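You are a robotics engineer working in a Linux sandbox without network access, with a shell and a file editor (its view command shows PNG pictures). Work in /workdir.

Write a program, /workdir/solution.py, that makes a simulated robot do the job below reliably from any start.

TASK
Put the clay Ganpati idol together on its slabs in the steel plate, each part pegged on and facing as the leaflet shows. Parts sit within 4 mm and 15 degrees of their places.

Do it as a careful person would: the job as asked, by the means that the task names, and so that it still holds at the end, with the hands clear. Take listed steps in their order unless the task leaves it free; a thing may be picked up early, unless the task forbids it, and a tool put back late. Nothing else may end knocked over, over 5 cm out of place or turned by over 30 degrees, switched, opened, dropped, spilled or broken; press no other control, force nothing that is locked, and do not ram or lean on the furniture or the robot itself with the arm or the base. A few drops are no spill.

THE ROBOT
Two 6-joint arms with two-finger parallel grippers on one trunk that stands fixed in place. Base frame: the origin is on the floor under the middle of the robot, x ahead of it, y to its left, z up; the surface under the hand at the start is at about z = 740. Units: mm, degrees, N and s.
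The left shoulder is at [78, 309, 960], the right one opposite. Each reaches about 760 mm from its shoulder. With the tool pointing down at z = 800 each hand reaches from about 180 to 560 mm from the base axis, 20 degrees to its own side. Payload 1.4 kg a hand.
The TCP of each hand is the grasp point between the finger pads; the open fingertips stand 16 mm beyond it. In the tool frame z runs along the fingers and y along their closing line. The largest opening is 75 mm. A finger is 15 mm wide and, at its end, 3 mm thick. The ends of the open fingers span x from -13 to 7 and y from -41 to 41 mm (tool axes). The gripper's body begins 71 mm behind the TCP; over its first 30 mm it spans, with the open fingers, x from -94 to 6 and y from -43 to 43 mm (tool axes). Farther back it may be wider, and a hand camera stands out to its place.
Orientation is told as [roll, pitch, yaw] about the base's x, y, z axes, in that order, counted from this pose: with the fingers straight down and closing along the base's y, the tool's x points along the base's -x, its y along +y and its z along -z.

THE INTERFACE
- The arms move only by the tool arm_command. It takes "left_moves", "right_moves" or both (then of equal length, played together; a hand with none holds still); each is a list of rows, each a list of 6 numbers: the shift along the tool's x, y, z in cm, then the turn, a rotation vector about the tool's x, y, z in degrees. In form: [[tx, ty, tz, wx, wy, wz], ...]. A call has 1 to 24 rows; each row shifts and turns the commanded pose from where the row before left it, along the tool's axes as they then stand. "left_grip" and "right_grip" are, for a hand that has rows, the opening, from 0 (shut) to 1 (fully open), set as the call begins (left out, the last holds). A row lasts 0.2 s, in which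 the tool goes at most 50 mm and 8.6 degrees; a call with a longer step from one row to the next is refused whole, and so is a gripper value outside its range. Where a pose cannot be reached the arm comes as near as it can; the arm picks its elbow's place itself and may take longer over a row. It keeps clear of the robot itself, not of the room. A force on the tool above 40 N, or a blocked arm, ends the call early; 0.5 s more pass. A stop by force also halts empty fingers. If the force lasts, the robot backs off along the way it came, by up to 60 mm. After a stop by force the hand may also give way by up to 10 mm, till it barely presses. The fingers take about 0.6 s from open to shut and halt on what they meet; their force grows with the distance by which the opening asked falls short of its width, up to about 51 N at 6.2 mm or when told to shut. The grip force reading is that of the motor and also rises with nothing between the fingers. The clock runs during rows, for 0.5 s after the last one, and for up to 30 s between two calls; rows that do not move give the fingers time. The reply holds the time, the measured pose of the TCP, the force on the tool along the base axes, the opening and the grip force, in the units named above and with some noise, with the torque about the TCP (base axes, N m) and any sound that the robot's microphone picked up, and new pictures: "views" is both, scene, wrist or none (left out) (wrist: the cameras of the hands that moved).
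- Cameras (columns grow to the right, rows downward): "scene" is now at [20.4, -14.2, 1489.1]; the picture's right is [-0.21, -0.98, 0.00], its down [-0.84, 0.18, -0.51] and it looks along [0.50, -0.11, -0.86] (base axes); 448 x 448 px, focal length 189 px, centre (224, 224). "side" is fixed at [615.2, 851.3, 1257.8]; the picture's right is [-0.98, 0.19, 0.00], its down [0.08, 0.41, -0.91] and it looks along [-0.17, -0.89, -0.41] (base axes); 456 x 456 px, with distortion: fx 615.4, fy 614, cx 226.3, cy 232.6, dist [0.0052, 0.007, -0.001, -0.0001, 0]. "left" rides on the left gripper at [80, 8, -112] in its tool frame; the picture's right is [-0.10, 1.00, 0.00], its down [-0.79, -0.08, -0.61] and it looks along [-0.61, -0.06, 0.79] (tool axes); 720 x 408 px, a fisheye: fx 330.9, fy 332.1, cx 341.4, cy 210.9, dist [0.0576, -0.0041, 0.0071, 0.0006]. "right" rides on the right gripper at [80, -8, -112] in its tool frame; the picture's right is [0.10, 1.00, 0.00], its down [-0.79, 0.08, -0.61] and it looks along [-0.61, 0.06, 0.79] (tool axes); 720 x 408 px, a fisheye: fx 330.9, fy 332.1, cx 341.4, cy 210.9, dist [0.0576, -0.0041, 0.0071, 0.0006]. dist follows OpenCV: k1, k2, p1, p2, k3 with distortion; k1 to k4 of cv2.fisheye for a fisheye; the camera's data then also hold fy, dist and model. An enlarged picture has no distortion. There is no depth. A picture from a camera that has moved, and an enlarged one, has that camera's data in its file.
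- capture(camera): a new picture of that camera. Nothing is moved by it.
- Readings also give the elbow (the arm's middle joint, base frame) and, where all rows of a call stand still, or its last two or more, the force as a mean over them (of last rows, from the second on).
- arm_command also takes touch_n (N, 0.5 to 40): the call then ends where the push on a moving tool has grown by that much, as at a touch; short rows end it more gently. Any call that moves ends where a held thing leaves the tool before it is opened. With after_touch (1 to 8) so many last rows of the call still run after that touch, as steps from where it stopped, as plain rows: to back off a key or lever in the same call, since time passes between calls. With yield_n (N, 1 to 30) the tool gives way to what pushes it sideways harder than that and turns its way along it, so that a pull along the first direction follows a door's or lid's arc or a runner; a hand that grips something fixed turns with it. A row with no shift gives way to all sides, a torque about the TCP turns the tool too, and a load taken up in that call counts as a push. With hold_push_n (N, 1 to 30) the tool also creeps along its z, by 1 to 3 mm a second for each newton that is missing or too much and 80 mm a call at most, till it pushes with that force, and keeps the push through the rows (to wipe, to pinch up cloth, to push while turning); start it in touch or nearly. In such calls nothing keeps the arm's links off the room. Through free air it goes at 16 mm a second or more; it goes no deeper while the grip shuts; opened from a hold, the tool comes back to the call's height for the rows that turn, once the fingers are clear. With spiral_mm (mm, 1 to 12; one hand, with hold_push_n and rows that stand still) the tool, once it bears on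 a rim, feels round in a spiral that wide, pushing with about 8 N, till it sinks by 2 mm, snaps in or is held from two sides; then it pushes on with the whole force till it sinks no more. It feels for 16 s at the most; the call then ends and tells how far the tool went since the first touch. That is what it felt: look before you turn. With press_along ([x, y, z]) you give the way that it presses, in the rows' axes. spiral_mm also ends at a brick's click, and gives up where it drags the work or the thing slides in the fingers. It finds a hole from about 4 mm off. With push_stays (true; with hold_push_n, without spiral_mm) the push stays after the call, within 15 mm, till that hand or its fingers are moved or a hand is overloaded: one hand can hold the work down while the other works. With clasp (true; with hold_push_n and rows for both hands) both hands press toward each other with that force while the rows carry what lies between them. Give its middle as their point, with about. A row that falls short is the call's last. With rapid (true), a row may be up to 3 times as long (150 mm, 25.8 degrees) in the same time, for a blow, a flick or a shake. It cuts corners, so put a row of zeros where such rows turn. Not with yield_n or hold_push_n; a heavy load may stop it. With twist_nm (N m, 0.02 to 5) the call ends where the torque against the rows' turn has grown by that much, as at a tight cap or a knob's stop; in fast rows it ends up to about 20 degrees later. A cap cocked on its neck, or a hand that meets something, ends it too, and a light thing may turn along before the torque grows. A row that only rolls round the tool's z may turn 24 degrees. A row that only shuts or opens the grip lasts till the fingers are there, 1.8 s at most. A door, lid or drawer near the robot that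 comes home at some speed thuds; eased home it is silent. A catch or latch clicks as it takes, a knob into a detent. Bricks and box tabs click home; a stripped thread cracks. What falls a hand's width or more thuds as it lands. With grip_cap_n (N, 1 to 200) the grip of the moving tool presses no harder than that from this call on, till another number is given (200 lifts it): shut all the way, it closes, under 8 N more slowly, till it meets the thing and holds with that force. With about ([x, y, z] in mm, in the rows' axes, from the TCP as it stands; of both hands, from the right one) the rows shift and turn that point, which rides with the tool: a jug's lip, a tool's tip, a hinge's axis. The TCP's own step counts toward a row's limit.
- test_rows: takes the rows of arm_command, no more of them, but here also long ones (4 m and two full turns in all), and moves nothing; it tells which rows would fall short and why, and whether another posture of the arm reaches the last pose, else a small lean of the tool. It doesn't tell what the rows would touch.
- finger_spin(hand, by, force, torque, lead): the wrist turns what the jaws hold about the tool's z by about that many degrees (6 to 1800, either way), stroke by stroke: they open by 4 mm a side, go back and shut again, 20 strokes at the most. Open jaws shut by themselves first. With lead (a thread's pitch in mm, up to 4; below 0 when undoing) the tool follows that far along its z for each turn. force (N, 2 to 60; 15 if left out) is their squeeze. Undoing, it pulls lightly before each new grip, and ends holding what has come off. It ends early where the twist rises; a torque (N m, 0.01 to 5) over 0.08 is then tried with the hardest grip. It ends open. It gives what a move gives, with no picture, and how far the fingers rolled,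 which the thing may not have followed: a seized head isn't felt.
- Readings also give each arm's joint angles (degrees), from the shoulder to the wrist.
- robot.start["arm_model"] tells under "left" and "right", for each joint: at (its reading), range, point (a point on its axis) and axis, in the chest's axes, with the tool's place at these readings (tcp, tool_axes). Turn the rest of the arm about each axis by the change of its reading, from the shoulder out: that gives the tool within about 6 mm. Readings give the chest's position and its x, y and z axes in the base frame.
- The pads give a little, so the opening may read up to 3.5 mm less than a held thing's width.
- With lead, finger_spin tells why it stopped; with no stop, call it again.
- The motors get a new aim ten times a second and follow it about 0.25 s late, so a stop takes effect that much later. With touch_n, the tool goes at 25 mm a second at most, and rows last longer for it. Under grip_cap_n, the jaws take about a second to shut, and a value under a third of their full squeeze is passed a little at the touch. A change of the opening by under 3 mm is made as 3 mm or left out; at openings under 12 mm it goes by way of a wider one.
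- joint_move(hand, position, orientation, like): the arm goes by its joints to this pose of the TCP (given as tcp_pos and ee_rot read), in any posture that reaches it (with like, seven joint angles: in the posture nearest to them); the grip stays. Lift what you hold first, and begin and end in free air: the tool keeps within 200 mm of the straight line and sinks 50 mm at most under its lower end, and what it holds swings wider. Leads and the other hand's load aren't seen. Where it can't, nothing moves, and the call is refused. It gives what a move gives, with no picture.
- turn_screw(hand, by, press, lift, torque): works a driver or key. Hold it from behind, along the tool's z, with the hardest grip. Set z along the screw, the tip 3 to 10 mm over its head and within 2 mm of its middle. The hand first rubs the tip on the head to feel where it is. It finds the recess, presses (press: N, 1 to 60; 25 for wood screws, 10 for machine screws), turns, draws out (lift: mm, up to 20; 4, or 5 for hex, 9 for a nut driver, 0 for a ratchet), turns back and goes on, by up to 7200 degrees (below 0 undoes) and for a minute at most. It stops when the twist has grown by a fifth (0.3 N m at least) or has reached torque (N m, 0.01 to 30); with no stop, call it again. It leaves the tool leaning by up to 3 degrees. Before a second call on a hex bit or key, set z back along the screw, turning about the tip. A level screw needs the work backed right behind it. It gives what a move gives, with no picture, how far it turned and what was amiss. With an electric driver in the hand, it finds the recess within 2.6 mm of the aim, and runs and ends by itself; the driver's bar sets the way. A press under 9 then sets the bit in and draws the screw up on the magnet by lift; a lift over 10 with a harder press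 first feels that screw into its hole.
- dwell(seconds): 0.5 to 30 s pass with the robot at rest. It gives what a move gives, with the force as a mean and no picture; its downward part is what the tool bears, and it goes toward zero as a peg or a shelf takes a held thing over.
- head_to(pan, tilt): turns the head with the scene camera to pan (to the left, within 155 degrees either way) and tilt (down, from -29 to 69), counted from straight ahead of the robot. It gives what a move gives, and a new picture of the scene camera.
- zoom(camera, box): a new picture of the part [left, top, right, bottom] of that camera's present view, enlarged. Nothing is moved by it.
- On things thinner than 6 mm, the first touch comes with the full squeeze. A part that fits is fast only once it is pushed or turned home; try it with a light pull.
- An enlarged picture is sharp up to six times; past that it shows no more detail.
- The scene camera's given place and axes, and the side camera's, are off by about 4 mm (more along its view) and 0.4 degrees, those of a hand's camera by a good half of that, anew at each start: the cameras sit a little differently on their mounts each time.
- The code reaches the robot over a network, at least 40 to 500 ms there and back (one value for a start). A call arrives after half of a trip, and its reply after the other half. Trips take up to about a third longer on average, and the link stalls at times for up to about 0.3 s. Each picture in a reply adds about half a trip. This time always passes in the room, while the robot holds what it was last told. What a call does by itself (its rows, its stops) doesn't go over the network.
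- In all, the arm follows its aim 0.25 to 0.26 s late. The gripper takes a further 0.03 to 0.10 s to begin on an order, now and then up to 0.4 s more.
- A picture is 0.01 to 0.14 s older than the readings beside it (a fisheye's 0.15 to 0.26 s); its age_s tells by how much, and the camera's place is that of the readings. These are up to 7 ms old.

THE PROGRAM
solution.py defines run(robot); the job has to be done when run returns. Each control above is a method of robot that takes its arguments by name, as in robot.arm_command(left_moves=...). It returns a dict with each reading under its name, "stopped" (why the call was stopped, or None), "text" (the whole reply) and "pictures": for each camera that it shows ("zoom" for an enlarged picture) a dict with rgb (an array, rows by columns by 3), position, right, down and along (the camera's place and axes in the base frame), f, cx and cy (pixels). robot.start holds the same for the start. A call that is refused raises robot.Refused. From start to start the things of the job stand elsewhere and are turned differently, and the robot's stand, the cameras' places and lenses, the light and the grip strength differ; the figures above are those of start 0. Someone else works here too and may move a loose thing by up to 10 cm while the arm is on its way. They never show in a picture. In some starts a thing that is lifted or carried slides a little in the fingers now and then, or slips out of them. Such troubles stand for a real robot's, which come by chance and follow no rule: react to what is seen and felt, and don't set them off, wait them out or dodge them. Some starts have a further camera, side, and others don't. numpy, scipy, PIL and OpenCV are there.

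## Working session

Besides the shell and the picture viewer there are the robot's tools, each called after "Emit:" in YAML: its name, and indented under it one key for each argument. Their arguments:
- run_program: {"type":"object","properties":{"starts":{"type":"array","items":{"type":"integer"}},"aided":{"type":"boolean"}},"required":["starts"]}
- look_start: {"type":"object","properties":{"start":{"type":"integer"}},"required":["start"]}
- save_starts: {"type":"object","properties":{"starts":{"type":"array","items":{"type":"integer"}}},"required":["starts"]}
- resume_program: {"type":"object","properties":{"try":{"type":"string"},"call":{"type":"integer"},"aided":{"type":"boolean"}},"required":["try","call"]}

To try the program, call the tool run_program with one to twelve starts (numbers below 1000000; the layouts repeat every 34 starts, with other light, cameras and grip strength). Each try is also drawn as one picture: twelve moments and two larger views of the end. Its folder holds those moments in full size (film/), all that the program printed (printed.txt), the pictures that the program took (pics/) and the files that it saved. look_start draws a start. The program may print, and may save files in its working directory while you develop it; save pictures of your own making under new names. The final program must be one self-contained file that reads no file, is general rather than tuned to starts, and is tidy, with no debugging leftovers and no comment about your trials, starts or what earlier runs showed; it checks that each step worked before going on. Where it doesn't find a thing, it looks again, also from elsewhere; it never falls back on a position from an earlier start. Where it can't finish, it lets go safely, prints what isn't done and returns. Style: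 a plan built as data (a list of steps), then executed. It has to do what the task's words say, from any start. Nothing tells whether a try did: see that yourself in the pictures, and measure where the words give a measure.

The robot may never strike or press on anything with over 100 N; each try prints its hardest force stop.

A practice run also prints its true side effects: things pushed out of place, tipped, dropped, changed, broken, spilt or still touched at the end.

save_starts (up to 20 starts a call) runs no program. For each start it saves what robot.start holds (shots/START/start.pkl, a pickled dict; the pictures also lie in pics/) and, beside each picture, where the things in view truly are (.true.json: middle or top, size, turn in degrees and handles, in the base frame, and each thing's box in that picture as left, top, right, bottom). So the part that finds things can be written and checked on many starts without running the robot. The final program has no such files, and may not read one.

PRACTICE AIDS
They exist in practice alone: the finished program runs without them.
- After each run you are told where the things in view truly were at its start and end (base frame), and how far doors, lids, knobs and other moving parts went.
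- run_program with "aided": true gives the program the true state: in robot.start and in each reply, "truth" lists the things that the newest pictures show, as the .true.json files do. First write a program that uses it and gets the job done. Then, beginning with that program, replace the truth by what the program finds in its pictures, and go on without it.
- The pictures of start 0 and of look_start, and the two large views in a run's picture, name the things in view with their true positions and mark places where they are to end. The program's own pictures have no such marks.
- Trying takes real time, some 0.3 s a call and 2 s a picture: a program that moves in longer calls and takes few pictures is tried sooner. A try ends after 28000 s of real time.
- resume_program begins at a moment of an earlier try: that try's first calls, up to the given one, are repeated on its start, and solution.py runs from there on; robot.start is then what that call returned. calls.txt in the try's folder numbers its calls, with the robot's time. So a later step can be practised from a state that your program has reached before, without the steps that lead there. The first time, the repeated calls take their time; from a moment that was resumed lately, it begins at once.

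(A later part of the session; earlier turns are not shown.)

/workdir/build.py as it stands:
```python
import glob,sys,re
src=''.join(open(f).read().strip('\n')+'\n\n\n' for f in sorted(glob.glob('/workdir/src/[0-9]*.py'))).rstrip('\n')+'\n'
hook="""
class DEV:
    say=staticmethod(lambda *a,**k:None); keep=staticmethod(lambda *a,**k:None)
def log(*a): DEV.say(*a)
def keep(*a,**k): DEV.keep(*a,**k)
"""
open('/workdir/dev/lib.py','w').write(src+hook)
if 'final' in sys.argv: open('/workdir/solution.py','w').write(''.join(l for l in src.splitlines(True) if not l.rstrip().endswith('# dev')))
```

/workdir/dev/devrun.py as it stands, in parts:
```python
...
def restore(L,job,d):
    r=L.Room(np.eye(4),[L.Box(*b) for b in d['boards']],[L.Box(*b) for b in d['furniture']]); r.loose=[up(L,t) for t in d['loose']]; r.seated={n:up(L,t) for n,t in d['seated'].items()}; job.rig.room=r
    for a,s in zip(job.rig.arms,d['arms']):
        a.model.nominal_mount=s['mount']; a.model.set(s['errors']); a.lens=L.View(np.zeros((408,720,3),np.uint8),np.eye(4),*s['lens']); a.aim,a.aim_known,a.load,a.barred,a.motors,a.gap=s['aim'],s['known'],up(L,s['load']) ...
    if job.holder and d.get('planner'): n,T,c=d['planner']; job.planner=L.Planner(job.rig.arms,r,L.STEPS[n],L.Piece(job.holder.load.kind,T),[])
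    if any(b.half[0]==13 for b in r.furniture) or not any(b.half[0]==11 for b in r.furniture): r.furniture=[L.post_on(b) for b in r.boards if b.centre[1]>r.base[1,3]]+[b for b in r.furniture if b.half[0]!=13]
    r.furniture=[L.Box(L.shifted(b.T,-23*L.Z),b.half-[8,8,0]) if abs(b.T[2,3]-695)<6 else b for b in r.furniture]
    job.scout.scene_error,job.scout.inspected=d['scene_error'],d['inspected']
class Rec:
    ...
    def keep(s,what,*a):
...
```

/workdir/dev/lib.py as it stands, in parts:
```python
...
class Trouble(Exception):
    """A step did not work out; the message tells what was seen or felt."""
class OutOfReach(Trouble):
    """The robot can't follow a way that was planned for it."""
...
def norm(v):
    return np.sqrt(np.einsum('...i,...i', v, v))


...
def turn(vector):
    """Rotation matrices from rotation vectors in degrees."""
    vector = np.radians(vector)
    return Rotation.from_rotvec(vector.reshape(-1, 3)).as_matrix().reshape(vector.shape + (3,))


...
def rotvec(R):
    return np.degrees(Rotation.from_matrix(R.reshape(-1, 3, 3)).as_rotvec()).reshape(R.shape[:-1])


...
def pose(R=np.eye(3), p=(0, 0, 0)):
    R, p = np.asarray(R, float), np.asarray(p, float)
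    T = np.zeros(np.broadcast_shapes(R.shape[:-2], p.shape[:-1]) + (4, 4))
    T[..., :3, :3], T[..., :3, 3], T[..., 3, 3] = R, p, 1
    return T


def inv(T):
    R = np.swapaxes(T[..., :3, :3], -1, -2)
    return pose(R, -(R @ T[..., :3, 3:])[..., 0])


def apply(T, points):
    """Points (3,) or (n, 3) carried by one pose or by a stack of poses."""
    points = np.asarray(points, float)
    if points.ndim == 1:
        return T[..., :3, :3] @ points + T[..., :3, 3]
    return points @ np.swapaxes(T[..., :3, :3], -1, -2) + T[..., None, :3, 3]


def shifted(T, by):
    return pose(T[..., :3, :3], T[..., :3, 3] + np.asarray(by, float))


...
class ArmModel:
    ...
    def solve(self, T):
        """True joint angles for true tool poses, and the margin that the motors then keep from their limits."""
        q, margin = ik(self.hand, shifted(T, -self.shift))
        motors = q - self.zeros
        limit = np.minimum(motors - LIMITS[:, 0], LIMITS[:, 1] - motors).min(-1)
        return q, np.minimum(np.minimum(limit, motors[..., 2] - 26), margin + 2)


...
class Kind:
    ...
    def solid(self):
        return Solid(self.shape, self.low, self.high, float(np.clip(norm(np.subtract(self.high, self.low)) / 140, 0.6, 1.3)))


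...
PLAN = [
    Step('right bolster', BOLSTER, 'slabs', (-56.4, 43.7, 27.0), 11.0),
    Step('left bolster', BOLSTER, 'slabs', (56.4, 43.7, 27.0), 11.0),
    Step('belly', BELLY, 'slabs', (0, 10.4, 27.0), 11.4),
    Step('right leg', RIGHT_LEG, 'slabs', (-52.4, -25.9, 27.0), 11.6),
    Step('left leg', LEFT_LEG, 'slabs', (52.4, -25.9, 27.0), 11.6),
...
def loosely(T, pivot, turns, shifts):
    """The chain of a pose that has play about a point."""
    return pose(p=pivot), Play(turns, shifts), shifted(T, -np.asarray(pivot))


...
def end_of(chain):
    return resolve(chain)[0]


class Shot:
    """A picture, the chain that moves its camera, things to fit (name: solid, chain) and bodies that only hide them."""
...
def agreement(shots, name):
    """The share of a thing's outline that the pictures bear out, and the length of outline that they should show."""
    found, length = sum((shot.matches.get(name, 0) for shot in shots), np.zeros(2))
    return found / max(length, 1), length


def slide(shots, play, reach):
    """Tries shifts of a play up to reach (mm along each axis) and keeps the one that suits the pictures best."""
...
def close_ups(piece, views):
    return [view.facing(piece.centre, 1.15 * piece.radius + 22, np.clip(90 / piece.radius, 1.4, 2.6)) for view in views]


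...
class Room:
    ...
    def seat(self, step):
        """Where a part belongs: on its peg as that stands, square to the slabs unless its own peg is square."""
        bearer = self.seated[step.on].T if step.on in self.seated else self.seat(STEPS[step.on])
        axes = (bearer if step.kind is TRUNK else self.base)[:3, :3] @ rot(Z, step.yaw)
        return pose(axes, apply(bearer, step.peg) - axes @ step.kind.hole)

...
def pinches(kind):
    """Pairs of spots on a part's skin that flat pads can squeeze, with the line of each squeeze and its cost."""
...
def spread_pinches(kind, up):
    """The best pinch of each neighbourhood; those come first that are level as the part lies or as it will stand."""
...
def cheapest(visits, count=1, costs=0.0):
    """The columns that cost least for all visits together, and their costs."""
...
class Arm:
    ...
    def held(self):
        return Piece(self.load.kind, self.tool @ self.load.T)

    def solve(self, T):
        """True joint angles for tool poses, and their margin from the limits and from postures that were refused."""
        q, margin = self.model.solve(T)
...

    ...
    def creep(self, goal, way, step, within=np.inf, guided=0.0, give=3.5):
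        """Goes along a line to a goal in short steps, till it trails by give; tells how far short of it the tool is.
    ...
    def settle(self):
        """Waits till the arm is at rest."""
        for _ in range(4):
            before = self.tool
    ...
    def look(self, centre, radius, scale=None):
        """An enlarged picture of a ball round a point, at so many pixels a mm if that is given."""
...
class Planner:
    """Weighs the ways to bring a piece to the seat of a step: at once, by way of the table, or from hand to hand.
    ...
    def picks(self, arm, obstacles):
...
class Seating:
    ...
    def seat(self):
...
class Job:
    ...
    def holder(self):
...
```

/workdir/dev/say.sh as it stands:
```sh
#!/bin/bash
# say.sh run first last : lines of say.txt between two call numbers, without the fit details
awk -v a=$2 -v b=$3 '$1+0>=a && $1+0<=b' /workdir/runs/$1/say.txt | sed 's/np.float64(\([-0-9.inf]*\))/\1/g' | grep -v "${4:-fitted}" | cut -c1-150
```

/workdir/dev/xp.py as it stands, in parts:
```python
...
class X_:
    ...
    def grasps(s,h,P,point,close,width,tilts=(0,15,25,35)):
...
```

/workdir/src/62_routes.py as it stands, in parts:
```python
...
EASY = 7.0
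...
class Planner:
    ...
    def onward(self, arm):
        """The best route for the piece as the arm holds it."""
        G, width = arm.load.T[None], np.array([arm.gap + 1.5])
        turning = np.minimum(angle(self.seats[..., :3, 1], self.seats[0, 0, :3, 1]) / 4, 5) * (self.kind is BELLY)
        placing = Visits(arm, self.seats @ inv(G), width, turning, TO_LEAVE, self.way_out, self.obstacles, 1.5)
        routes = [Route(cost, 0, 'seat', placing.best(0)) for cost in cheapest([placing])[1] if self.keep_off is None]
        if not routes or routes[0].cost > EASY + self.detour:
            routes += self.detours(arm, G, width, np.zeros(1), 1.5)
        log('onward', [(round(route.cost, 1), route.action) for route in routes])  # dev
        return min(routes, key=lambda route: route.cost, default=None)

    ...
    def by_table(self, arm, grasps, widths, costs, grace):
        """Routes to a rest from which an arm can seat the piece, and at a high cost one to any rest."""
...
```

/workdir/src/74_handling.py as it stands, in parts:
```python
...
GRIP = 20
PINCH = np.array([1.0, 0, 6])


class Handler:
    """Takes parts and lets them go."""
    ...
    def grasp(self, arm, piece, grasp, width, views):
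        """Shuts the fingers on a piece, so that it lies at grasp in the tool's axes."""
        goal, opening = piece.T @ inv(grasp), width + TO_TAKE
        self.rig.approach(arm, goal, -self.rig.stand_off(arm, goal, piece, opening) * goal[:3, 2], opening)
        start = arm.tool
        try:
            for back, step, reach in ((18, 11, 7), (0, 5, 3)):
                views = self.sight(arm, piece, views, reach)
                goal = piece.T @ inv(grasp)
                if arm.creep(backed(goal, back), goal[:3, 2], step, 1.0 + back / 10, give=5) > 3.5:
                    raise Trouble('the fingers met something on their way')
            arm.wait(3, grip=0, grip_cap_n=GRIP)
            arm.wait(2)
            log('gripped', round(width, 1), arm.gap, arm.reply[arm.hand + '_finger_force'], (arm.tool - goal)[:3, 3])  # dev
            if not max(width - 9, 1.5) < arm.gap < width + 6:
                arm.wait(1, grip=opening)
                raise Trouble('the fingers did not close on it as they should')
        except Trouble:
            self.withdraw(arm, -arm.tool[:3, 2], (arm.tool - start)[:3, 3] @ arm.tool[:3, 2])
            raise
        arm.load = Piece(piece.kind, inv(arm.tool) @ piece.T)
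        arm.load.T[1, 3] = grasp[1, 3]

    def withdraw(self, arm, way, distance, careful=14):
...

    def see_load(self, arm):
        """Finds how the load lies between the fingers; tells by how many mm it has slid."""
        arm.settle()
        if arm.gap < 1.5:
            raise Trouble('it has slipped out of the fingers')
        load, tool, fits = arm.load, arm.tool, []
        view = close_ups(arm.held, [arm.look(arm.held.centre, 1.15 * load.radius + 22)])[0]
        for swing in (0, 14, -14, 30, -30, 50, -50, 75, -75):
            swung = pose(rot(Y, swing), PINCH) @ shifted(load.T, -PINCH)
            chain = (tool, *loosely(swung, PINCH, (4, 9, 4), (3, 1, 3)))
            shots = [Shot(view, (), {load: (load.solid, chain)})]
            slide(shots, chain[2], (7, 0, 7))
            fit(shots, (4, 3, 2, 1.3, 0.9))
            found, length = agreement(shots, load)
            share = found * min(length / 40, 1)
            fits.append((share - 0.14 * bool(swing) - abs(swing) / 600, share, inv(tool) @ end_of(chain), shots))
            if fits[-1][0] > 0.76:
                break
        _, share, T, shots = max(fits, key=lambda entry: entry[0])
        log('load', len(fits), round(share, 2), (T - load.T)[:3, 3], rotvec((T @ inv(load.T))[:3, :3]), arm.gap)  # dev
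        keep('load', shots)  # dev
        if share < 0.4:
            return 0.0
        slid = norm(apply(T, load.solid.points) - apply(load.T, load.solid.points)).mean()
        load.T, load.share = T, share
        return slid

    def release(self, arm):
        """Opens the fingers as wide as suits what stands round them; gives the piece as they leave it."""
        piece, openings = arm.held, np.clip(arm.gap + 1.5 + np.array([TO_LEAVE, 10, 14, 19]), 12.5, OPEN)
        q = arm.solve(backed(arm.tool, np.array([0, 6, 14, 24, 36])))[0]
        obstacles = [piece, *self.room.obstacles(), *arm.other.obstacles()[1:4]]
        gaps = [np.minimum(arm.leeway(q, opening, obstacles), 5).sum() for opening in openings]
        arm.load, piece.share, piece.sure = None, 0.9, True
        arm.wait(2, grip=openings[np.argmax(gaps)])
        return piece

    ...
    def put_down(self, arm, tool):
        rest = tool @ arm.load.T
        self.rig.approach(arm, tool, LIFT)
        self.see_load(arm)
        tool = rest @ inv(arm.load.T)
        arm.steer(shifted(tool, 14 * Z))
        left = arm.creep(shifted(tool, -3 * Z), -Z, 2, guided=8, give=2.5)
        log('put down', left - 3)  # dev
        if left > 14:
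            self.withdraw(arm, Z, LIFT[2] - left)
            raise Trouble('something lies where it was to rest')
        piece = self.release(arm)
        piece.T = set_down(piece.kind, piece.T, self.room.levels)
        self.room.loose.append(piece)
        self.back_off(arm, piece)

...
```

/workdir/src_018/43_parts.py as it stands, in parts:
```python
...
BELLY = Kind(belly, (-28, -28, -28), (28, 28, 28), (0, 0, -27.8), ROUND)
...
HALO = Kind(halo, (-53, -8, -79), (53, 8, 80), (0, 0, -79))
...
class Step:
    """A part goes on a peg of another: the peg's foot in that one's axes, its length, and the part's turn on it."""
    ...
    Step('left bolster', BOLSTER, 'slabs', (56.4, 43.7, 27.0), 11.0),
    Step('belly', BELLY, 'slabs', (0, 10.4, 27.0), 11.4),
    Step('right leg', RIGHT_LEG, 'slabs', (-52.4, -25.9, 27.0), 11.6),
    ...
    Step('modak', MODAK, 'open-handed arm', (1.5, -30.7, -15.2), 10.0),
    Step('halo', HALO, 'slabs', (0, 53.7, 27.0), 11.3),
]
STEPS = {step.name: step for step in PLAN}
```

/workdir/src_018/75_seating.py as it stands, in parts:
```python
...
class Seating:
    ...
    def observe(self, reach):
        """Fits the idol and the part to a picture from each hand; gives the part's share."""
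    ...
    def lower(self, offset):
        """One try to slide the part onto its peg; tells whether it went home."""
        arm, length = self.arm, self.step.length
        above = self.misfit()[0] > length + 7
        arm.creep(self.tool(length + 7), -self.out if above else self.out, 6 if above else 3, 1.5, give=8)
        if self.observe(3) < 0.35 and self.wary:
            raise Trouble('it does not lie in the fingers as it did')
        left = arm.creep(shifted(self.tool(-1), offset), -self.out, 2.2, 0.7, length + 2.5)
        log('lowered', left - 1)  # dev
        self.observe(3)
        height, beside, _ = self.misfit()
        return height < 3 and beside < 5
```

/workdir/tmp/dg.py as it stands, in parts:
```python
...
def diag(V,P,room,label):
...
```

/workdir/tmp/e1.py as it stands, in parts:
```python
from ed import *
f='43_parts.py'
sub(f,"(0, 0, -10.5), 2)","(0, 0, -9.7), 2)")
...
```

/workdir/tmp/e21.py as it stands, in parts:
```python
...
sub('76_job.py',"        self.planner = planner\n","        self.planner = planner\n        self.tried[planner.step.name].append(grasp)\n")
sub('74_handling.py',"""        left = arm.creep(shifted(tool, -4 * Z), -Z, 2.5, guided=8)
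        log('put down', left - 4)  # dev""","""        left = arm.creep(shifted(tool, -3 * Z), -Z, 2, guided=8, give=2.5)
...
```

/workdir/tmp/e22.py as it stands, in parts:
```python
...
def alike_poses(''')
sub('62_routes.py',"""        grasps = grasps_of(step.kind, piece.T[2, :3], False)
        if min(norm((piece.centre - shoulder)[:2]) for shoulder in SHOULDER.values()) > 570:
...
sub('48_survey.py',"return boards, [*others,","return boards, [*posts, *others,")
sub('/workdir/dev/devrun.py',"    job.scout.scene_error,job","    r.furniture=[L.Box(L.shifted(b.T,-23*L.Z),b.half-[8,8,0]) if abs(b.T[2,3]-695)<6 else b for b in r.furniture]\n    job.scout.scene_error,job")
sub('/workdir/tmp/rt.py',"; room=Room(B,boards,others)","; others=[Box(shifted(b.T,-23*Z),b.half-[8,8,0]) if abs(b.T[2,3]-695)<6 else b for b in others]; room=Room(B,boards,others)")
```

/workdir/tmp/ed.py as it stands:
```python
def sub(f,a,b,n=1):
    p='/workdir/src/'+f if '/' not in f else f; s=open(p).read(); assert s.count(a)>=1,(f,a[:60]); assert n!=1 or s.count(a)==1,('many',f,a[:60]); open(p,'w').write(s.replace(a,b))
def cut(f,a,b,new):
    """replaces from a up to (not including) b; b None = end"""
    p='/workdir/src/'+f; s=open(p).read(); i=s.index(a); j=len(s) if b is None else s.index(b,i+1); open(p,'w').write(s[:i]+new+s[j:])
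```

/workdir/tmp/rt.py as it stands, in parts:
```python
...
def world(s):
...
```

```bash
cd /workdir
cp dev/lib.py tmp/lib_snapshot.py; (python tmp/rt2.py 3 15 1 17 19 0 > tmp/rtA.txt 2>&1 &) ; (python tmp/rt2.py 4 5 6 7 10 14 > tmp/rtB.txt 2>&1 &) ; dev/say.sh 018_start14 0 9999 | grep -vE "seen|sighted|shares" | sed -n '/STATE open/,$p' | head -70
```

```text
1916 t2737 STATE open-handed arm cpu 313
1916 t2737 onward [(59.3, 'rest'), (35.4, 'rest'), (33.1, 'rest')]
1920 t2742 load 1 0.93 [ 0.3 -0.2 -0.2] [0.1 0.2 0.1] 18.9
1929 t2757 put down 1.66
1936 t2768 STATE open-handed arm cpu 316
1949 t2781 direct [(5.0, 'right')]
1949 t2781 PICK open_arm right 20 14
1965 t2812 gripped 20.2 18.7 16.5 [-1.   3.7  0.9]
1971 t2820 load 9 0.17 [ 6.5 -0.8  6.4] [-3.   2.3  2. ] 18.9
1971 t2820 STATE open-handed arm cpu 325
1971 t2820 onward [(3.6, 'seat')]
1977 t2827 load 9 0.24 [3.5 0.7 7.9] [-5.8  0.7 -4.6] 18.5
2000 t2856 TROUBLE open-handed arm it does not lie in the fingers as it did
2002 t2858 STATE open-handed arm cpu 327
2002 t2858 onward [(5.1, 'seat')]
2012 t2869 load 9 0.63 [-3.6  3.  -0.3] [ 2.3 -0.2 -8.2] 18.3
2012 t2869 TROUBLE open-handed arm it has slid in the fingers
2014 t2871 STATE open-handed arm cpu 328
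2014 t2871 onward [(33.4, 'rest'), (7.1, 'rest')]
2022 t2882 load 1 0.84 [-1.7 -0.3  1.9] [2.9 1.  0.1] 18.3
2027 t2890 put down 9.44
2033 t2899 STATE open-handed arm cpu 329
2043 t2910 direct [(5.6, 'right')]
2043 t2910 PICK open_arm right 20 14
2059 t2940 gripped 20.2 18.7 15.9 [ 0.9 -1.6  1.4]
2065 t2948 load 1 0.91 [-2.8  0.6 -0.1] [-0.1 -2.4 -3. ] 18.7
2065 t2948 STATE open-handed arm cpu 337
2065 t2948 onward [(35.3, 'rest'), (9.9, 'rest')]
2071 t2954 load 1 0.93 [ 0.4 -0.1  0.5] [ 0.2  0.3 -0.3] 18.7
2080 t2969 put down 1.03
2086 t2978 STATE open-handed arm cpu 339
2096 t2988 direct [(5.6, 'right')]
2096 t2988 PICK open_arm right 20 15
2115 t3021 gripped 20.2 18.7 17.1 [-1.7 -2.7  1.2]
2122 t3029 load 1 0.91 [-0.7  0.8  0.5] [ 0.7 -2.1 -4.2] 18.7
2122 t3029 STATE open-handed arm cpu 346
2122 t3029 onward [(37.3, 'rest'), (11.9, 'rest')]
2127 t3034 load 1 0.91 [ 0.1  0.2 -0. ] [ 0.1  0.2 -0.3] 18.7
2136 t3049 put down 1.46
2142 t3058 STATE open-handed arm cpu 348
2151 t3068 direct [(5.6, 'right')]
2151 t3068 PICK open_arm right 20 15
2168 t3097 gripped 20.2 18.7 16.1 [-1.1 -2.8  1.3]
2174 t3105 load 1 0.92 [-1.3  1.5  0. ] [ 1.4 -1.6 -6.9] 18.7
2174 t3105 STATE open-handed arm cpu 355
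2174 t3105 onward [(39.4, 'rest'), (13.9, 'rest')]
2178 t3108 load 1 0.93 [ 0.2 -0.   0.3] [0.1 0.  0.1] 18.5
2186 t3121 put down 1.71
2192 t3130 STATE open-handed arm cpu 356
2202 t3140 direct [(5.6, 'right')]
2202 t3140 PICK open_arm right 20 15
2222 t3174 gripped 20.2 18.7 16.1 [-0.6 -0.7  2.4]
2228 t3181 load 1 0.91 [-1.3  0.9 -0.1] [ 0.6 -0.3 -3.7] 18.7
2228 t3181 STATE open-handed arm cpu 364
2228 t3181 onward [(5.6, 'seat')]
2234 t3190 load 1 0.79 [-0.7  0.6 -0.2] [ 0.3  0.9 -2.3] 18.7
2267 t3233 lowered 10.73
2296 t3270 lowered 10.32
2322 t3303 lowered -1.4
2351 t3346 lowered -0.61
2380 t3388 lowered 12.01
2411 t3434 lowered 4.0
2420 t3448 TROUBLE open-handed arm it does not go onto its peg
2422 t3449 STATE open-handed arm cpu 374
2438 t3467 AUDIT right bolster 0.93 [0.7 0.8]; left bolster 0.92 [0.3 6.1]; belly 0.92 [0.4 0.3]; right leg 0.96 [0.9 0.4]; left leg 0.87 [1.9 6. ]; m
2438 t3467 STATE open-handed arm cpu 377
2438 t3467 onward [(41.6, 'rest'), (16.1, 'rest')]
2446 t3480 load 1 0.86 [-0.1 -0.2  0.4] [ 0.9  0.7 -0.1] 18.5
2453 t3495 put down -1.79
2455 t3501 CAP
```

```bash
cd /workdir && python dev/show.py 018_start14 1971 1977 2012 2022
```

```text
(no output)
```

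View /workdir/tmp/a.png

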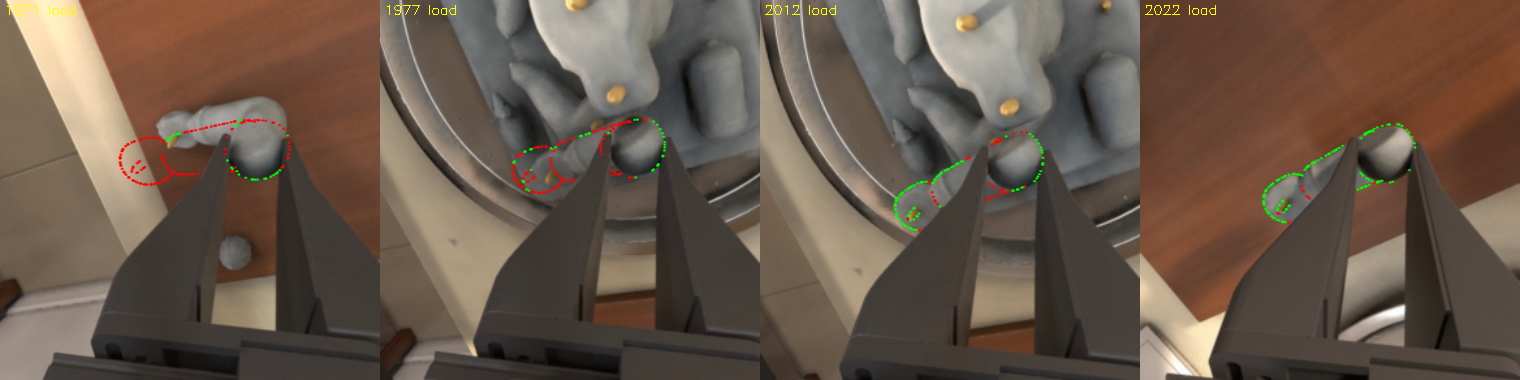

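```bash
cd /workdir && sed -n 10,179p src/46_fit.py
```

```text
def loosely(T, pivot, turns, shifts):
    """The chain of a pose that has play about a point."""
    return pose(p=pivot), Play(turns, shifts), shifted(T, -np.asarray(pivot))


def resolve(chain):
    """The pose at a chain's end, and its plays with their frames."""
    T, plays = np.eye(4), []
    for link in chain:
        if isinstance(link, Play):
            plays.append((link, T @ pose(p=link.x[3:])))
            link = nudge(link.x)
        T = T @ link
    return T, plays


def end_of(chain):
    return resolve(chain)[0]


class Shot:
    """A picture, the chain that moves its camera, things to fit (name: solid, chain) and bodies that only hide them."""

    def __init__(self, view, camera, things, blockers=()):
        self.maps, self.picture = view.maps, view
        self.camera, self.things, self.blockers = camera or (view.T,), things, [*blockers, *view.hidden_by]
        self.rims, self.matches = {}, {}

    @property
    def view(self):
        return self.picture.at(end_of(self.camera))

    def trace(self, spacing):
        """Finds the things' outlines that should show, in their own axes."""
        view, self.rims = self.view, {}
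        bodies = {name: Body(solid, end_of(chain)) for name, (solid, chain) in self.things.items()}
        for name, body in bodies.items():
            if view.shows(view.project(body.centre), -1.3 * body.solid.radius * view.scale(body.centre)):
                points, normals = body.rim(view.eye, [*bodies.values(), *self.blockers], spacing, view)
                if len(points) > 3:
                    self.rims[name] = apply(inv(body.T), points), normals @ body.T[:3, :3]

    def traced(self, name):
        """A thing's outline as it stands now: points, normals, their pixels, and the normals in pixels."""
        view, T = self.view, end_of(self.things[name][1])
        points, normals = apply(T, self.rims[name][0]), self.rims[name][1] @ T[:3, :3].T
        uv = view.project(points)
        return points, normals, uv, view.project(points + normals) - uv


def fit(shots, reaches=(3, 2, 1.3, 0.9), spacing=1.2):
    """Moves all plays till the outlines lie on the pictures' edges, which are sought within each reach in turn.

    Each outline may also swell a little, so that the look of a thing's size says little about its distance."""
    chains = [chain for shot in shots for chain in (shot.camera, *(chain for _, chain in shot.things.values()))]
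    plays = list(dict.fromkeys(link for chain in chains for link in chain if isinstance(link, Play)))
    columns = {play: slice(6 * k, 6 * k + 6) for k, play in enumerate(plays)}
    outlines = [(shot, name) for shot in shots for name in shot.things]
    swelling = {outline: 6 * len(plays) + k for k, outline in enumerate(outlines)}
    stiffness = np.r_[np.concatenate([play.spread for play in plays]), np.full(len(outlines), 0.2)] ** -2
    for k, reach in enumerate(reaches):
        slopes, misses, weights = [np.zeros((0, len(stiffness)))], [[]], [[]]
        for shot in shots:
            if k % 2 == 0:
                shot.trace(spacing)
            shot.matches = {}
            for name in shot.rims:
                points, normals, uv, across = shot.traced(name)
                miss, strength = nearest_edges(shot.picture, uv, across, reach)
                slope = np.zeros((len(points), len(stiffness)))
                slope[:, swelling[shot, name]] = 1
                for sign, chain in ((1, shot.things[name][1]), (-1, shot.camera)):
                    for play, F in resolve(chain)[1]:
                        lever = np.radians(np.cross(points - F[:3, 3], normals))
                        slope[:, columns[play]] += sign * np.c_[lever @ F[:3, :3], normals @ F[:3, :3]]
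                agrees = np.minimum(2 * strength, 1) * np.exp(-(miss / 0.9) ** 4)
                shot.matches[name] = spacing * np.array([agrees.sum(), len(points)])
                slopes.append(slope)
                misses.append(miss)
                weights.append(strength * spacing / (1 + spacing * strength.sum() / 250))
        J, miss, weight = map(np.concatenate, (slopes, misses, weights))
        x, step = np.concatenate([*(play.x for play in plays), np.zeros(len(outlines))]), np.zeros(len(stiffness))
        for scale in np.array([0.8, 0.5, 0.35]) * reach:
            weighted = J.T * (weight / 4 / (scale ** 2 + (miss - J @ step) ** 2))
            step = np.linalg.solve(weighted @ J + np.diag(stiffness), weighted @ miss - stiffness * x)
        for play in plays:
            play.x = play.x + step[columns[play]]


def agreement(shots, name):
    """The share of a thing's outline that the pictures bear out, and the length of outline that they should show."""
    found, length = sum((shot.matches.get(name, 0) for shot in shots), np.zeros(2))
    return found / max(length, 1), length


def slide(shots, play, reach):
    """Tries shifts of a play up to reach (mm along each axis) and keeps the one that suits the pictures best."""
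    fine = max(np.max(reach) / 6, 1.0)
    shifts = np.stack(np.meshgrid(*(fine * np.arange(-n, n + 1) for n in np.rint(np.broadcast_to(reach, 3) / fine))), -1)
    shifts = shifts.reshape(-1, 3)
    worth = -3 * norm(shifts / np.maximum(reach, 1)) ** 2
    for shot in shots:
        shot.trace(3.0)
        blurred = None
        for name in shot.rims:
            moved = [F for link, F in resolve(shot.things[name][1])[1] if link is play]
            seen_from = [F for link, F in resolve(shot.camera)[1] if link is play]
            if len(moved) != len(seen_from):
                points, _, _, across = shot.traced(name)
                if blurred is None:
                    blur = 0.55 * fine * norm(across).mean()
                    blurred = np.sqrt(cv2.GaussianBlur(shot.picture.edges, (0, 0), blur) * np.hypot(1, blur / 1.5))
                by = shifts @ (moved[0] if moved else -seen_from[0])[:3, :3].T
                worth += 3 * np.einsum('ijk,jk->i', sample(blurred, shot.view.project(points + by[:, None])),
                                       facings(across))
    play.x[3:] += shifts[worth.argmax()]


# ======================================================================== searching a picture for a solid

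CELLS = 13


@functools.cache
def silhouettes(solid):
    """A solid seen from all sides: its axes in the camera's, and its outline's points, normals, length and area."""
    sides = np.arange(190) + 0.5
    axes, points, normals, lengths, areas = [], [], [], [], []
    spacing = solid.radius / 16
    for way in bearing(137.508 * sides, np.degrees(np.arcsin(2 * sides / len(sides) - 1))):
        R = frame(way, Z)
        rim, facing = solid.rim(solid.centre - 500 * way, spacing)
        rim = (rim - solid.centre) @ R
        rim = rim[:, :2] * 500 / (500 + rim[:, 2:])
        chosen = np.linspace(0, len(rim) - 1, 40).astype(int)
        axes.append(R.T)
        points.append(rim[chosen])
        normals.append((facing[chosen] @ R)[:, :2])
        lengths.append(len(rim) * spacing)
        areas.append(len(np.unique(np.rint(solid.points @ R[:, :2] / 1.2) @ [1, 1009])) * 1.44)
    rolls = rot(Z, np.arange(0, 360, 15))
    flat = np.swapaxes(rolls[:, None, :2, :2], -1, -2)
    return ((rolls[:, None] @ axes).reshape(-1, 3, 3), np.float32(points @ flat).reshape(-1, 40, 2),
            np.float32(normals @ flat).reshape(-1, 40, 2), np.tile(lengths, len(rolls)), np.tile(areas, len(rolls)))


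def likenesses(solid, view, scale, region, areas):
    """How well the solid's outlines of an area within two bounds suit a region: worth, axes and best pixel of each."""
    axes, points, normals, lengths, area = silhouettes(solid)
    wanted = (area > areas[0]) & (area < areas[1])
    if not wanted.any():
        return np.zeros(0), axes[:0], np.zeros((0, 2))
    cell, side = solid.radius / CELLS, 2 * CELLS + 3
    size = tuple(np.rint(np.array(region.shape[::-1]) / scale / cell).astype(int))
    near = cv2.dilate(np.uint8(region), None, iterations=int(2 * scale) + 1)
    edges = cv2.resize(view.edges * near[..., None], size, interpolation=cv2.INTER_AREA)
    edges = np.sqrt(np.minimum(cv2.GaussianBlur(edges, (0, 0), 0.7) * cell * scale * 0.8, 1))
    inside = cv2.resize(np.float32(region), size, interpolation=cv2.INTER_AREA)
    fill = cv2.GaussianBlur(inside, (0, 0), CELLS / 2, borderType=cv2.BORDER_CONSTANT)
    rows, columns = np.nonzero(fill > 0.72 * fill.max())
    windows = np.lib.stride_tricks.sliding_window_view(np.pad(edges, [(CELLS + 1,) * 2] * 2 + [(0, 0)]), (side,) * 2, (0, 1))
    u, v = np.moveaxis(np.rint(points[wanted] / cell).astype(int) + CELLS + 1, -1, 0)
    channel = np.where(normals[wanted] > 0, [0, 1], [2, 3])
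    probes = sparse.csr_matrix((abs(normals[wanted]).ravel(), (channel * side ** 2 + (v * side + u)[..., None]).ravel(),
                                80 * np.arange(len(u) + 1)), (len(u), 4 * side ** 2))
    answers = probes @ np.ascontiguousarray(windows[rows, columns].reshape(len(rows), -1).T) / 40
    best = answers.argmax(1)
    return ((answers.max(1) - 0.3) * lengths[wanted], view.T[:3, :3] @ axes[wanted],
            (np.c_[columns[best], rows[best]] + 0.5) * region.shape[::-1] / size)
```

```bash
cd /workdir/tmp && cat > e23.py <<'E'
from ed import *
cut('74_handling.py','    def see_load(','    def release(','''    def see_load(self, arm):
        """Finds how the load lies between the fingers; tells by how many mm it has slid."""
        arm.settle()
        if arm.gap < 1.5:
            raise Trouble('it has slipped out of the fingers')
        load, tool, fits = arm.load, arm.tool, []
        view = close_ups(arm.held, [arm.look(arm.held.centre, 1.15 * load.radius + 22)])[0]
        for swing, reach in SLIPS:
            swung = pose(turn(swing), PINCH) @ shifted(load.T, -PINCH)
            chain = (tool, *loosely(swung, PINCH, (4, 9, 4), (reach / 2.3, 1, reach / 2.3)))
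            shots = [Shot(view, (), {load: (load.solid, chain)})]
            slide(shots, chain[2], (reach, 0, reach))
            fit(shots, (4, 3, 2, 1.3, 0.9))
            found, length = agreement(shots, load)
            share = found * min(length / 40, 1)
            fits.append((share - 0.14 * bool(fits) - norm(swing) / 600, share, length, inv(tool) @ end_of(chain), shots))
            if fits[-1][0] > 0.76:
                break
        _, share, length, T, shots = max(fits, key=lambda entry: entry[0])
        log('load', len(fits), round(share, 2), (T - load.T)[:3, 3], rotvec((T @ inv(load.T))[:3, :3]), arm.gap)  # dev
        keep('load', shots)  # dev
        if share < 0.4:
            load.sure = length < 40
            return 0.0 if load.sure else np.inf
        slid = norm(apply(T, load.solid.points) - apply(load.T, load.solid.points)).mean()
        load.T, load.sure = T, True
        return slid

''')
sub('74_handling.py',"PINCH = np.array([1.0, 0, 6])\n","""PINCH = np.array([1.0, 0, 6])
SLIPS = [(0 * Y, 7), (0 * Y, 18), *((sign * swing, 9) for swing in (14 * Y, 30 * Y, 15 * Z, 15 * X, 50 * Y, 75 * Y)
                                    for sign in (1, -1))]
""")
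sub('74_handling.py',"""        left = arm.creep(shifted(tool, -3 * Z), -Z, 2, guided=8, give=2.5)
        log('put down', left - 3)  # dev
        if left > 14:""","""        depth = 3 if arm.load.sure else 15
        left = arm.creep(shifted(tool, -depth * Z), -Z, 2, guided=depth + 5, give=2.5) - depth
        log('put down', left)  # dev
        if left > 11 and arm.load.sure:""")
sub('62_routes.py','''        """The best route for the piece as the arm holds it."""
''','''        """The best route for the piece as the arm holds it. If that is not known for sure, it has to be set down."""
''')
sub('62_routes.py',"""        if not routes or routes[0].cost > EASY + self.detour:
""","""        if not arm.load.sure:
            routes = list(self.by_table(arm, G, width, np.zeros(1), 1.5))
        elif not routes or routes[0].cost > EASY + self.detour:
""")
sub('74_handling.py',"        arm.load.T[1, 3] = grasp[1, 3]\n","        arm.load.T[1, 3], arm.load.sure = grasp[1, 3], True\n")
sub('75_seating.py',"""        if self.observe(3) < 0.35 and self.wary:
            raise Trouble('it does not lie in the fingers as it did')
""","""        if self.observe(3) < 0.35 and self.wary:
            raise Trouble('it does not lie in the fingers as it did')
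        if arm.solve(np.array([self.tool(), self.tool(length)]))[1].min() < 1:
            raise OutOfReach('the arm cannot hold it square to its seat')
""")
sub('/workdir/dev/devrun.py',"    if job.holder and d.get('planner')","    if job.holder: job.holder.load.sure=True\n    if job.holder and d.get('planner')")
E
python e23.py; cd ..; sleep 420; cat tmp/rtA.txt tmp/rtB.txt
```

```text
3 123s 331MB bols:R6 bols:L14r bell:R1 righ:R8 left:R4 mous:R11 ches:R3 bles:R7 open:R7 head:L21r trun:L21r ear:R7 ear:R12 crow:R25 moda:R4 halo:R47r>L40r>L40r>FAIL
15 101s 338MB bols:L6 bols:R4 bell:L1 righ:R11r left:R4 mous:L7 ches:R2 bles:L9 open:R7 head:L18r trun:L16r ear:L16p ear:R4 crow:R6 moda:R5 halo:R24r
1 104s 356MB bols:L9 bols:R5 bell:R2 righ:R10 left:R4 mous:L8 ches:R2 bles:L6 open:R7 head:L4 trun:L31p ear:R14p ear:L14 crow:[halo:R29r]R8 moda:R4 halo:L7
17 105s 358MB bols:L8 bols:R4 bell:R2 righ:R5 left:R5 mous:L7 ches:R2 bles:L7 open:R7 head:L7r trun:L19p ear:L13r ear:R13 crow:R6 moda:R4 halo:R34r>L8
4 111s 323MB bols:R7 bols:R4 bell:R1 righ:R15r left:R4 mous:L8 ches:R2 bles:R6 open:R7 head:R3 trun:L16p ear:L6 ear:R4 crow:R5 moda:R4 halo:R13r
5 102s 331MB bols:L4 bols:R4 bell:R1 righ:R4 left:R4 mous:R7 ches:R2 bles:L6 open:R7 head:L4 trun:L15r ear:L12p ear:R2 crow:R5 moda:R4 halo:R12r
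6 100s 335MB bols:L8 bols:R3 bell:R1 righ:R5 left:R4 mous:L9 ches:R2 bles:R7 open:R7 head:L5r trun:L17p ear:R8 ear:L17p crow:R5 moda:R4 halo:R12r
7 96s 345MB bols:R4 bols:R4 bell:R1 righ:R4 left:R4 mous:L13r ches:R2 bles:L7 open:R7 head:R3 trun:R14 ear:R3 ear:L16p crow:R7 moda:R4 halo:R28r
```

```bash
cd /workdir && sleep 100; cat tmp/rtA.txt tmp/rtB.txt | grep -E "^(19|0|10|14) "; python build.py; cat > tmp/hl.py <<'E'
from rt import *
from dg import diag
np.set_printoptions(precision=1,suppress=True,linewidth=200)
for s in map(int,sys.argv[1:]):
    room,A=world(s)
    for st in PLAN[:-1]:
        c=[p for p in room.loose if p.kind is st.kind]; p=min(c,key=lambda p:norm(p.centre-room.seat(st)[:3,3])); room.loose.remove(p); p.T=room.seat(st); room.seated[st.name]=p
    st=PLAN[-1]; p=room.loose[0]; P=Planner(A,room,st,p,[]); print(s,'halo at',p.T[:3,3],'y',p.T[:3,1],'seat',room.seat(st)[:3,3],len(P.grasps))
    pk=P.picks(A[1],P.obstacles); diag(pk,P,room,'pick R')
    for a in A: diag(P.placings[a],P,room,'place '+a.hand)
    g,c=cheapest([pk,P.placings[A[1]]],2,P.costs)
    for j,t in zip(g,c): G=inv(P.grasps[j]); print('   direct %.1f g%.1f pick %.1f place %.1f'%(t,P.costs[j],pk.cost[:,j].min(),P.placings[A[1]].cost[:,j].min()),'tcp',G[:3,3],'y',G[:3,1],'z',G[:3,2],'w%.0f'%P.widths[j])
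E
python tmp/hl.py 3 15 7 4
```

```text
19 102s 358MB bols:L10r bols:R4 bell:R1 righ:L11r left:R4 mous:L13r ches:R2 bles:L6 open:R7 head:R2 trun:L29p ear:R4 ear:L15p crow:R7 moda:R4 halo:R18r
10 93s 346MB bols:R8 bols:R4 bell:R1 righ:R4 left:R4 mous:L8 ches:R2 bles:R7 open:R7 head:R3 trun:L14p ear:R8 ear:L14p crow:R6 moda:R7 halo:R10
3 halo at [ 635.  -593.8  831. ] y [1. 0. 0.] seat [ 587. -240.  846.] 3349
   pick R ik 26 ok 21 {'w:board': 5}
      g0.6 p5.9 c0.1 tcp [-0.8  0.4 31.1] y [0. 1. 0.] z [ 1.  -0.  -0.1] w10
      g0.9 p5.9 c0.0 tcp [-6.8  0.5 31.7] y [0. 1. 0.] z [ 1.  -0.  -0.1] w10
   place left ik 0 ok 0 {}
   place right ik 1 ok 0 {'f:open_arm*': 1}
15 halo at [ 624.  -450.1  831.3] y [ 1.  -0.1 -0. ] seat [542.4 -79.1 846. ] 3344
   pick R ik 3 ok 2 {'w:board': 1}
      g10.1 p2.4 c0.0 tcp [-27.4  -3.7 -30.6] y [ 0.3 -1.  -0. ] z [ 0.7  0.2 -0.7] w16
      g12.9 p2.7 c0.0 tcp [-27.8  -2.8 -49.3] y [ 0.3 -1.  -0. ] z [ 0.6  0.2 -0.8] w16
   place left ik 156 ok 143 {'w:ear*': 4, 'w:Balls': 6, 'w:board': 3}
      g0.6 p1.8 c0.2 tcp [-0.6  0.4 31.3] y [0. 1. 0.] z [ 0.9 -0.  -0.3] w10
      g0.9 p1.8 c0.1 tcp [-6.3  0.5 33.2] y [0. 1. 0.] z [ 0.9 -0.  -0.3] w10
   place right ik 365 ok 339 {'w:ear*': 16, 'f:bolster*': 9, 'w:table': 1}
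      g0.6 p1.1 c0.2 tcp [ 1.4  0.4 30.2] y [0. 1. 0.] z [-0.6  0.  -0.8] w10
      g0.9 p1.1 c0.0 tcp [ 5.   0.3 35. ] y [0. 1. 0.] z [-0.6  0.  -0.8] w10
7 halo at [ 584.2 -593.7  831.1] y [ 1.  0. -0.] seat [ 535.7 -247.6  846. ] 3351
   pick R ik 135 ok 128 {'w:board': 5, 'f:board': 2}
      g0.3 p2.3 c0.0 tcp [-6.2  0.4  9.7] y [0. 1. 0.] z [ 0.9 -0.  -0.3] w10
      g0.6 p2.4 c0.0 tcp [-0.6  0.4 31.3] y [0. 1. 0.] z [ 0.9 -0.  -0.3] w10
   place left ik 41 ok 36 {'w:Balls': 3, 'other': 1, 'w:table': 1}
      g4.4 p5.3 c0.3 tcp [-29.    0.5  42. ] y [0. 1. 0.] z [ 1.  -0.   0.1] w10
      g4.4 p5.8 c0.0 tcp [-28.8   0.5  43.5] y [0. 1. 0.] z [ 1.  -0.  -0.1] w10
   place right ik 17 ok 14 {'w:ear*': 1, 'f:blessing_arm*': 1, 'f:bolster*': 1}
      g0.6 p8.7 c0.2 tcp [ 1.4  0.4 30.5] y [0. 1. 0.] z [-0.4  0.  -0.9] w10
      g0.6 p8.7 c0.2 tcp [ 1.2  0.4 30.8] y [0. 1. 0.] z [-0.2  0.  -1. ] w10
4 halo at [ 550.  -597.8  831. ] y [1. 0. 0.] seat [ 468.3 -250.6  846. ] 3349
   pick R ik 236 ok 229 {'w:board': 5, 'f:board': 2}
      g0.3 p1.9 c0.0 tcp [-6.2  0.4  9.7] y [0. 1. 0.] z [ 1.  -0.  -0.3] w10
      g0.6 p1.5 c0.0 tcp [-0.3  0.4 31.4] y [0. 1. 0.] z [ 0.9 -0.  -0.5] w10
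   place left ik 130 ok 115 {'w:ear*': 4, 'w:Balls': 7, 'other': 1, 'w:table': 2, 'w:bolster*': 1}
      g0.9 p2.5 c0.1 tcp [-6.3  0.5 33.1] y [0. 1. 0.] z [ 1.  -0.  -0.3] w10
      g0.6 p2.8 c0.3 tcp [-0.6  0.4 31.3] y [0. 1. 0.] z [ 1.  -0.  -0.3] w10
   place right ik 429 ok 384 {'f:bolster*': 9, 'f:blessing_arm*': 4, 'w:ear*': 2, 'f:open_arm*': 1}
      g0.6 p0.6 c0.2 tcp [ 1.2  0.4 30.8] y [0. 1. 0.] z [-0.2  0.  -1. ] w10
      g0.6 p0.6 c0.3 tcp [ 1.   0.4 31. ] y [0. 1. 0.] z [ 0.  0. -1.] w10
   direct 14.7 g9.2 pick 2.2 place 3.3 tcp [-40.    0.3   4.5] y [ 0.1 -1.  -0. ] z [ 0.4  0.  -0.9] w10
   direct 16.5 g9.4 pick 2.1 place 5.0 tcp [-42.4   0.2  10. ] y [ 0.1 -1.  -0. ] z [ 0.4  0.  -0.9] w10
```

```bash
cd /workdir/tmp && cat > e24.py <<'E'
from ed import *
sub('43_parts.py',"    Step('halo', HALO, 'slabs', (0, 53.7, 27.0), 11.3),\n","")
sub('43_parts.py',"    Step('belly', BELLY","    Step('halo', HALO, 'slabs', (0, 53.7, 27.0), 11.3),\n    Step('belly', BELLY")
E
python e24.py; cd ..; python build.py; (python tmp/rt2.py 3 15 1 17 19 0 > tmp/rtA2.txt 2>&1 &) ; (python tmp/rt2.py 4 5 6 7 10 14 > tmp/rtB2.txt 2>&1 &); sleep 450; cat tmp/rtA2.txt tmp/rtB2.txt; grep -hE "^(0|14) " tmp/rtA.txt tmp/rtB.txt
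```

```text
3 122s 331MB bols:R6 bols:L14r halo:R48r>R20r bell:R2 righ:R9 left:R7 mous:R12 ches:R10 bles:R7 open:R7 head:L22r trun:L21r ear:R12 ear:R12 crow:R17 moda:R4
15 125s 338MB bols:L6 bols:R4 halo:[crown:R14r]R58r>L10p bell:L2 righ:L12 left:R6 mous:L7 ches:R8 bles:L9 open:R7 head:L20r trun:L16r ear:L18p ear:R4 crow:R5 moda:R5
1 129s 345MB bols:L9 bols:R5 halo:R36r>L8 bell:R2 righ:L14r left:R6 mous:L8 ches:R8 bles:L6 open:R7 head:L4 trun:L32p>L14p ear:R13p ear:L14 crow:R8 moda:R4
4 104s 326MB bols:R7 bols:R4 halo:R13r bell:R2 righ:L16r left:R6 mous:L8 ches:R8 bles:L6 open:R7 head:R4 trun:L16p ear:L6 ear:R4 crow:R5 moda:R4
5 112s 335MB bols:L4 bols:R4 halo:R17r bell:R2 righ:R6 left:R6 mous:R7 ches:R12 bles:L6 open:R7 head:L4 trun:L15r ear:L12p ear:R2 crow:R5 moda:R4
6 122s 338MB bols:L8 bols:R3 halo:R14r bell:R2 righ:R6 left:R6 mous:L9 ches:R11 bles:R7 open:R7 head:L5r trun:L17p ear:R8 ear:L16p crow:R5 moda:R4
0 122s 358MB bols:L9r bols:R4 bell:R1 righ:L9 left:R4 mous:L12r ches:R2 bles:L9r open:R6 head:L12r trun:L13p ear:R3 ear:L16p crow:R10 moda:R4 halo:R19r
14 119s 346MB bols:R5 bols:R12 bell:R1 righ:R4 left:R6 mous:R10 ches:R2 bles:L8r open:R7 head:L9r trun:L13r ear:R2 ear:L14p crow:R7 moda:R4 halo:R14r
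```

```bash
cd /workdir && cat > tmp/hl2.py <<'E'
from rt import *
from dg import diag
np.set_printoptions(precision=1,suppress=True,linewidth=200)
sp,li,w,c=pinches(HALO); k=abs(li[:,0])>.9; print(k.sum()); o=np.argsort(c[k])[:6]; print(np.c_[sp[k].mean(1),w[k],c[k]][o])
print([ (s.mean(0),w_,round(c_,1)) for s,l,w_,c_ in spread_pinches(HALO,Z) if abs(l[0])>.9])
for s in map(int,sys.argv[1:]):
    room,A=world(s)
    for st in PLAN[:2]:
        c=[p for p in room.loose if p.kind is st.kind]; p=min(c,key=lambda p:norm(p.centre-room.seat(st)[:3,3])); room.loose.remove(p); p.T=room.seat(st); room.seated[st.name]=p
    st=PLAN[2]; p=[p for p in room.loose if p.kind is HALO][0]; P=Planner(A,room,st,p,[]); print(s,'halo at',p.T[:3,3],'y',p.T[:3,1],'seat',room.seat(st)[:3,3],len(P.grasps))
    stem=abs(P.grasps[:,1,0])>.9; print(stem.sum()); P.costs[~stem]=1e3
    pk=P.picks(A[1],P.obstacles); pk.cost[:,~stem]=np.inf; diag(pk,P,room,'pick R')
    for a in A: P.placings[a].cost[:,~stem]=np.inf; diag(P.placings[a],P,room,'place '+a.hand)
    g,c=cheapest([pk,P.placings[A[1]]],2,P.costs)
    for j,t in zip(g,c): G=inv(P.grasps[j]); print('   direct %.1f g%.1f pick %.1f place %.1f'%(t,P.costs[j],pk.cost[:,j].min(),P.placings[A[1]].cost[:,j].min()),'tcp',G[:3,3],'y',G[:3,1],'z',G[:3,2],'w%.0f'%P.widths[j])
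E
python tmp/hl2.py 4 3 15; tail -n2 tmp/rtA2.txt tmp/rtB2.txt
```

```text
497
[[ -0.   -0.2 -23.3  37.2   0.7]
 [ -0.    2.8 -23.3  37.2   0.8]
 [  0.   -3.2 -23.3  37.1   1. ]
 [  0.   -1.5 -23.3  37.3   1.1]
 [  0.    2.5 -23.3  37.3   1.2]
 [ -0.   -0.5 -24.5  37.4   2.9]]
[(array([ -0. ,  -0.2, -23.3]), np.float64(37.170815572340295), np.float64(0.7)), (array([ -0. ,  -0.9, -59.7]), np.float64(47.98877073895879), np.float64(3.6)), (array([ -0.1,   0.3, -29.8]), np.float64(40.13810076413144), np.float64(7.4)), (array([  0.5,   1.5, -58.3]), np.float64(49.01985242573004), np.float64(7.9)), (array([ -1. ,  -1.1, -52.6]), np.float64(48.15118964862674), np.float64(8.1)), (array([ -0.6,   0.1, -52.4]), np.float64(47.788537658632606), np.float64(9.9))]
4 halo at [ 550.  -597.8  831. ] y [1. 0. 0.] seat [ 468.3 -250.6  846. ] 3349
351
   pick R ik 0 ok 0 {}
   place left ik 0 ok 0 {}
   place right ik 2 ok 2 {}
      g5.1 p1.6 c0.6 tcp [ -0.2  -9.9 -53.3] y [-1.  0.  0.] z [ 0.   0.9 -0.5] w48
      g6.9 p1.6 c0.5 tcp [ -0.2 -12.1 -52.1] y [-1.  0.  0.] z [ 0.   0.9 -0.5] w48
3 halo at [ 635.  -593.8  831. ] y [1. 0. 0.] seat [ 587. -240.  846.] 3349
351
   pick R ik 0 ok 0 {}
   place left ik 0 ok 0 {}
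   place right ik 2 ok 2 {}
      g5.1 p1.2 c0.6 tcp [ -0.2  -9.9 -53.3] y [-1.  0.  0.] z [ 0.   0.9 -0.5] w48
      g6.9 p1.2 c0.5 tcp [ -0.2 -12.1 -52.1] y [-1.  0.  0.] z [ 0.   0.9 -0.5] w48
15 halo at [ 624.  -450.1  831.3] y [ 1.  -0.1 -0. ] seat [542.4 -79.1 846. ] 3345
352
   pick R ik 2 ok 0 {'w:board': 2}
   place left ik 4 ok 3 {'f:bolster*': 1}
      g5.1 p1.2 c0.7 tcp [ -0.2  -9.9 -53.4] y [-1.  0.  0.] z [ 0.   0.9 -0.5] w48
      g6.9 p1.2 c0.5 tcp [ -0.2 -12.1 -52.1] y [-1.  0.  0.] z [ 0.   0.9 -0.5] w48
   place right ik 4 ok 3 {'f:bolster*': 1}
      g5.1 p1.2 c0.7 tcp [ -0.2  -9.9 -53.4] y [-1.  0.  0.] z [ 0.   0.9 -0.5] w48
      g6.9 p1.2 c0.5 tcp [ -0.2 -12.1 -52.1] y [-1.  0.  0.] z [ 0.   0.9 -0.5] w48
==> tmp/rtA2.txt <==
1 129s 345MB bols:L9 bols:R5 halo:R36r>L8 bell:R2 righ:L14r left:R6 mous:L8 ches:R8 bles:L6 open:R7 head:L4 trun:L32p>L14p ear:R13p ear:L14 crow:R8 moda:R4
17 110s 359MB bols:L8 bols:R4 halo:FAIL bell:R2 righ:L9 left:R8 mous:L7 ches:R7 bles:L7 open:R7 head:L7r trun:L24p ear:L14r ear:R13 crow:R6 moda:R4

==> tmp/rtB2.txt <==
7 109s 352MB bols:R4 bols:R4 halo:R27r bell:R2 righ:R9 left:R8 mous:L13r ches:R10 bles:L7 open:R7 head:R5 trun:R14 ear:R4 ear:L14p crow:R7 moda:R4
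10 105s 352MB bols:R8 bols:R4 halo:R10 bell:R2 righ:R6 left:R8 mous:L8 ches:R8 bles:R7 open:R7 head:R4 trun:L14p ear:R4 ear:L14p crow:R6 moda:R7
```

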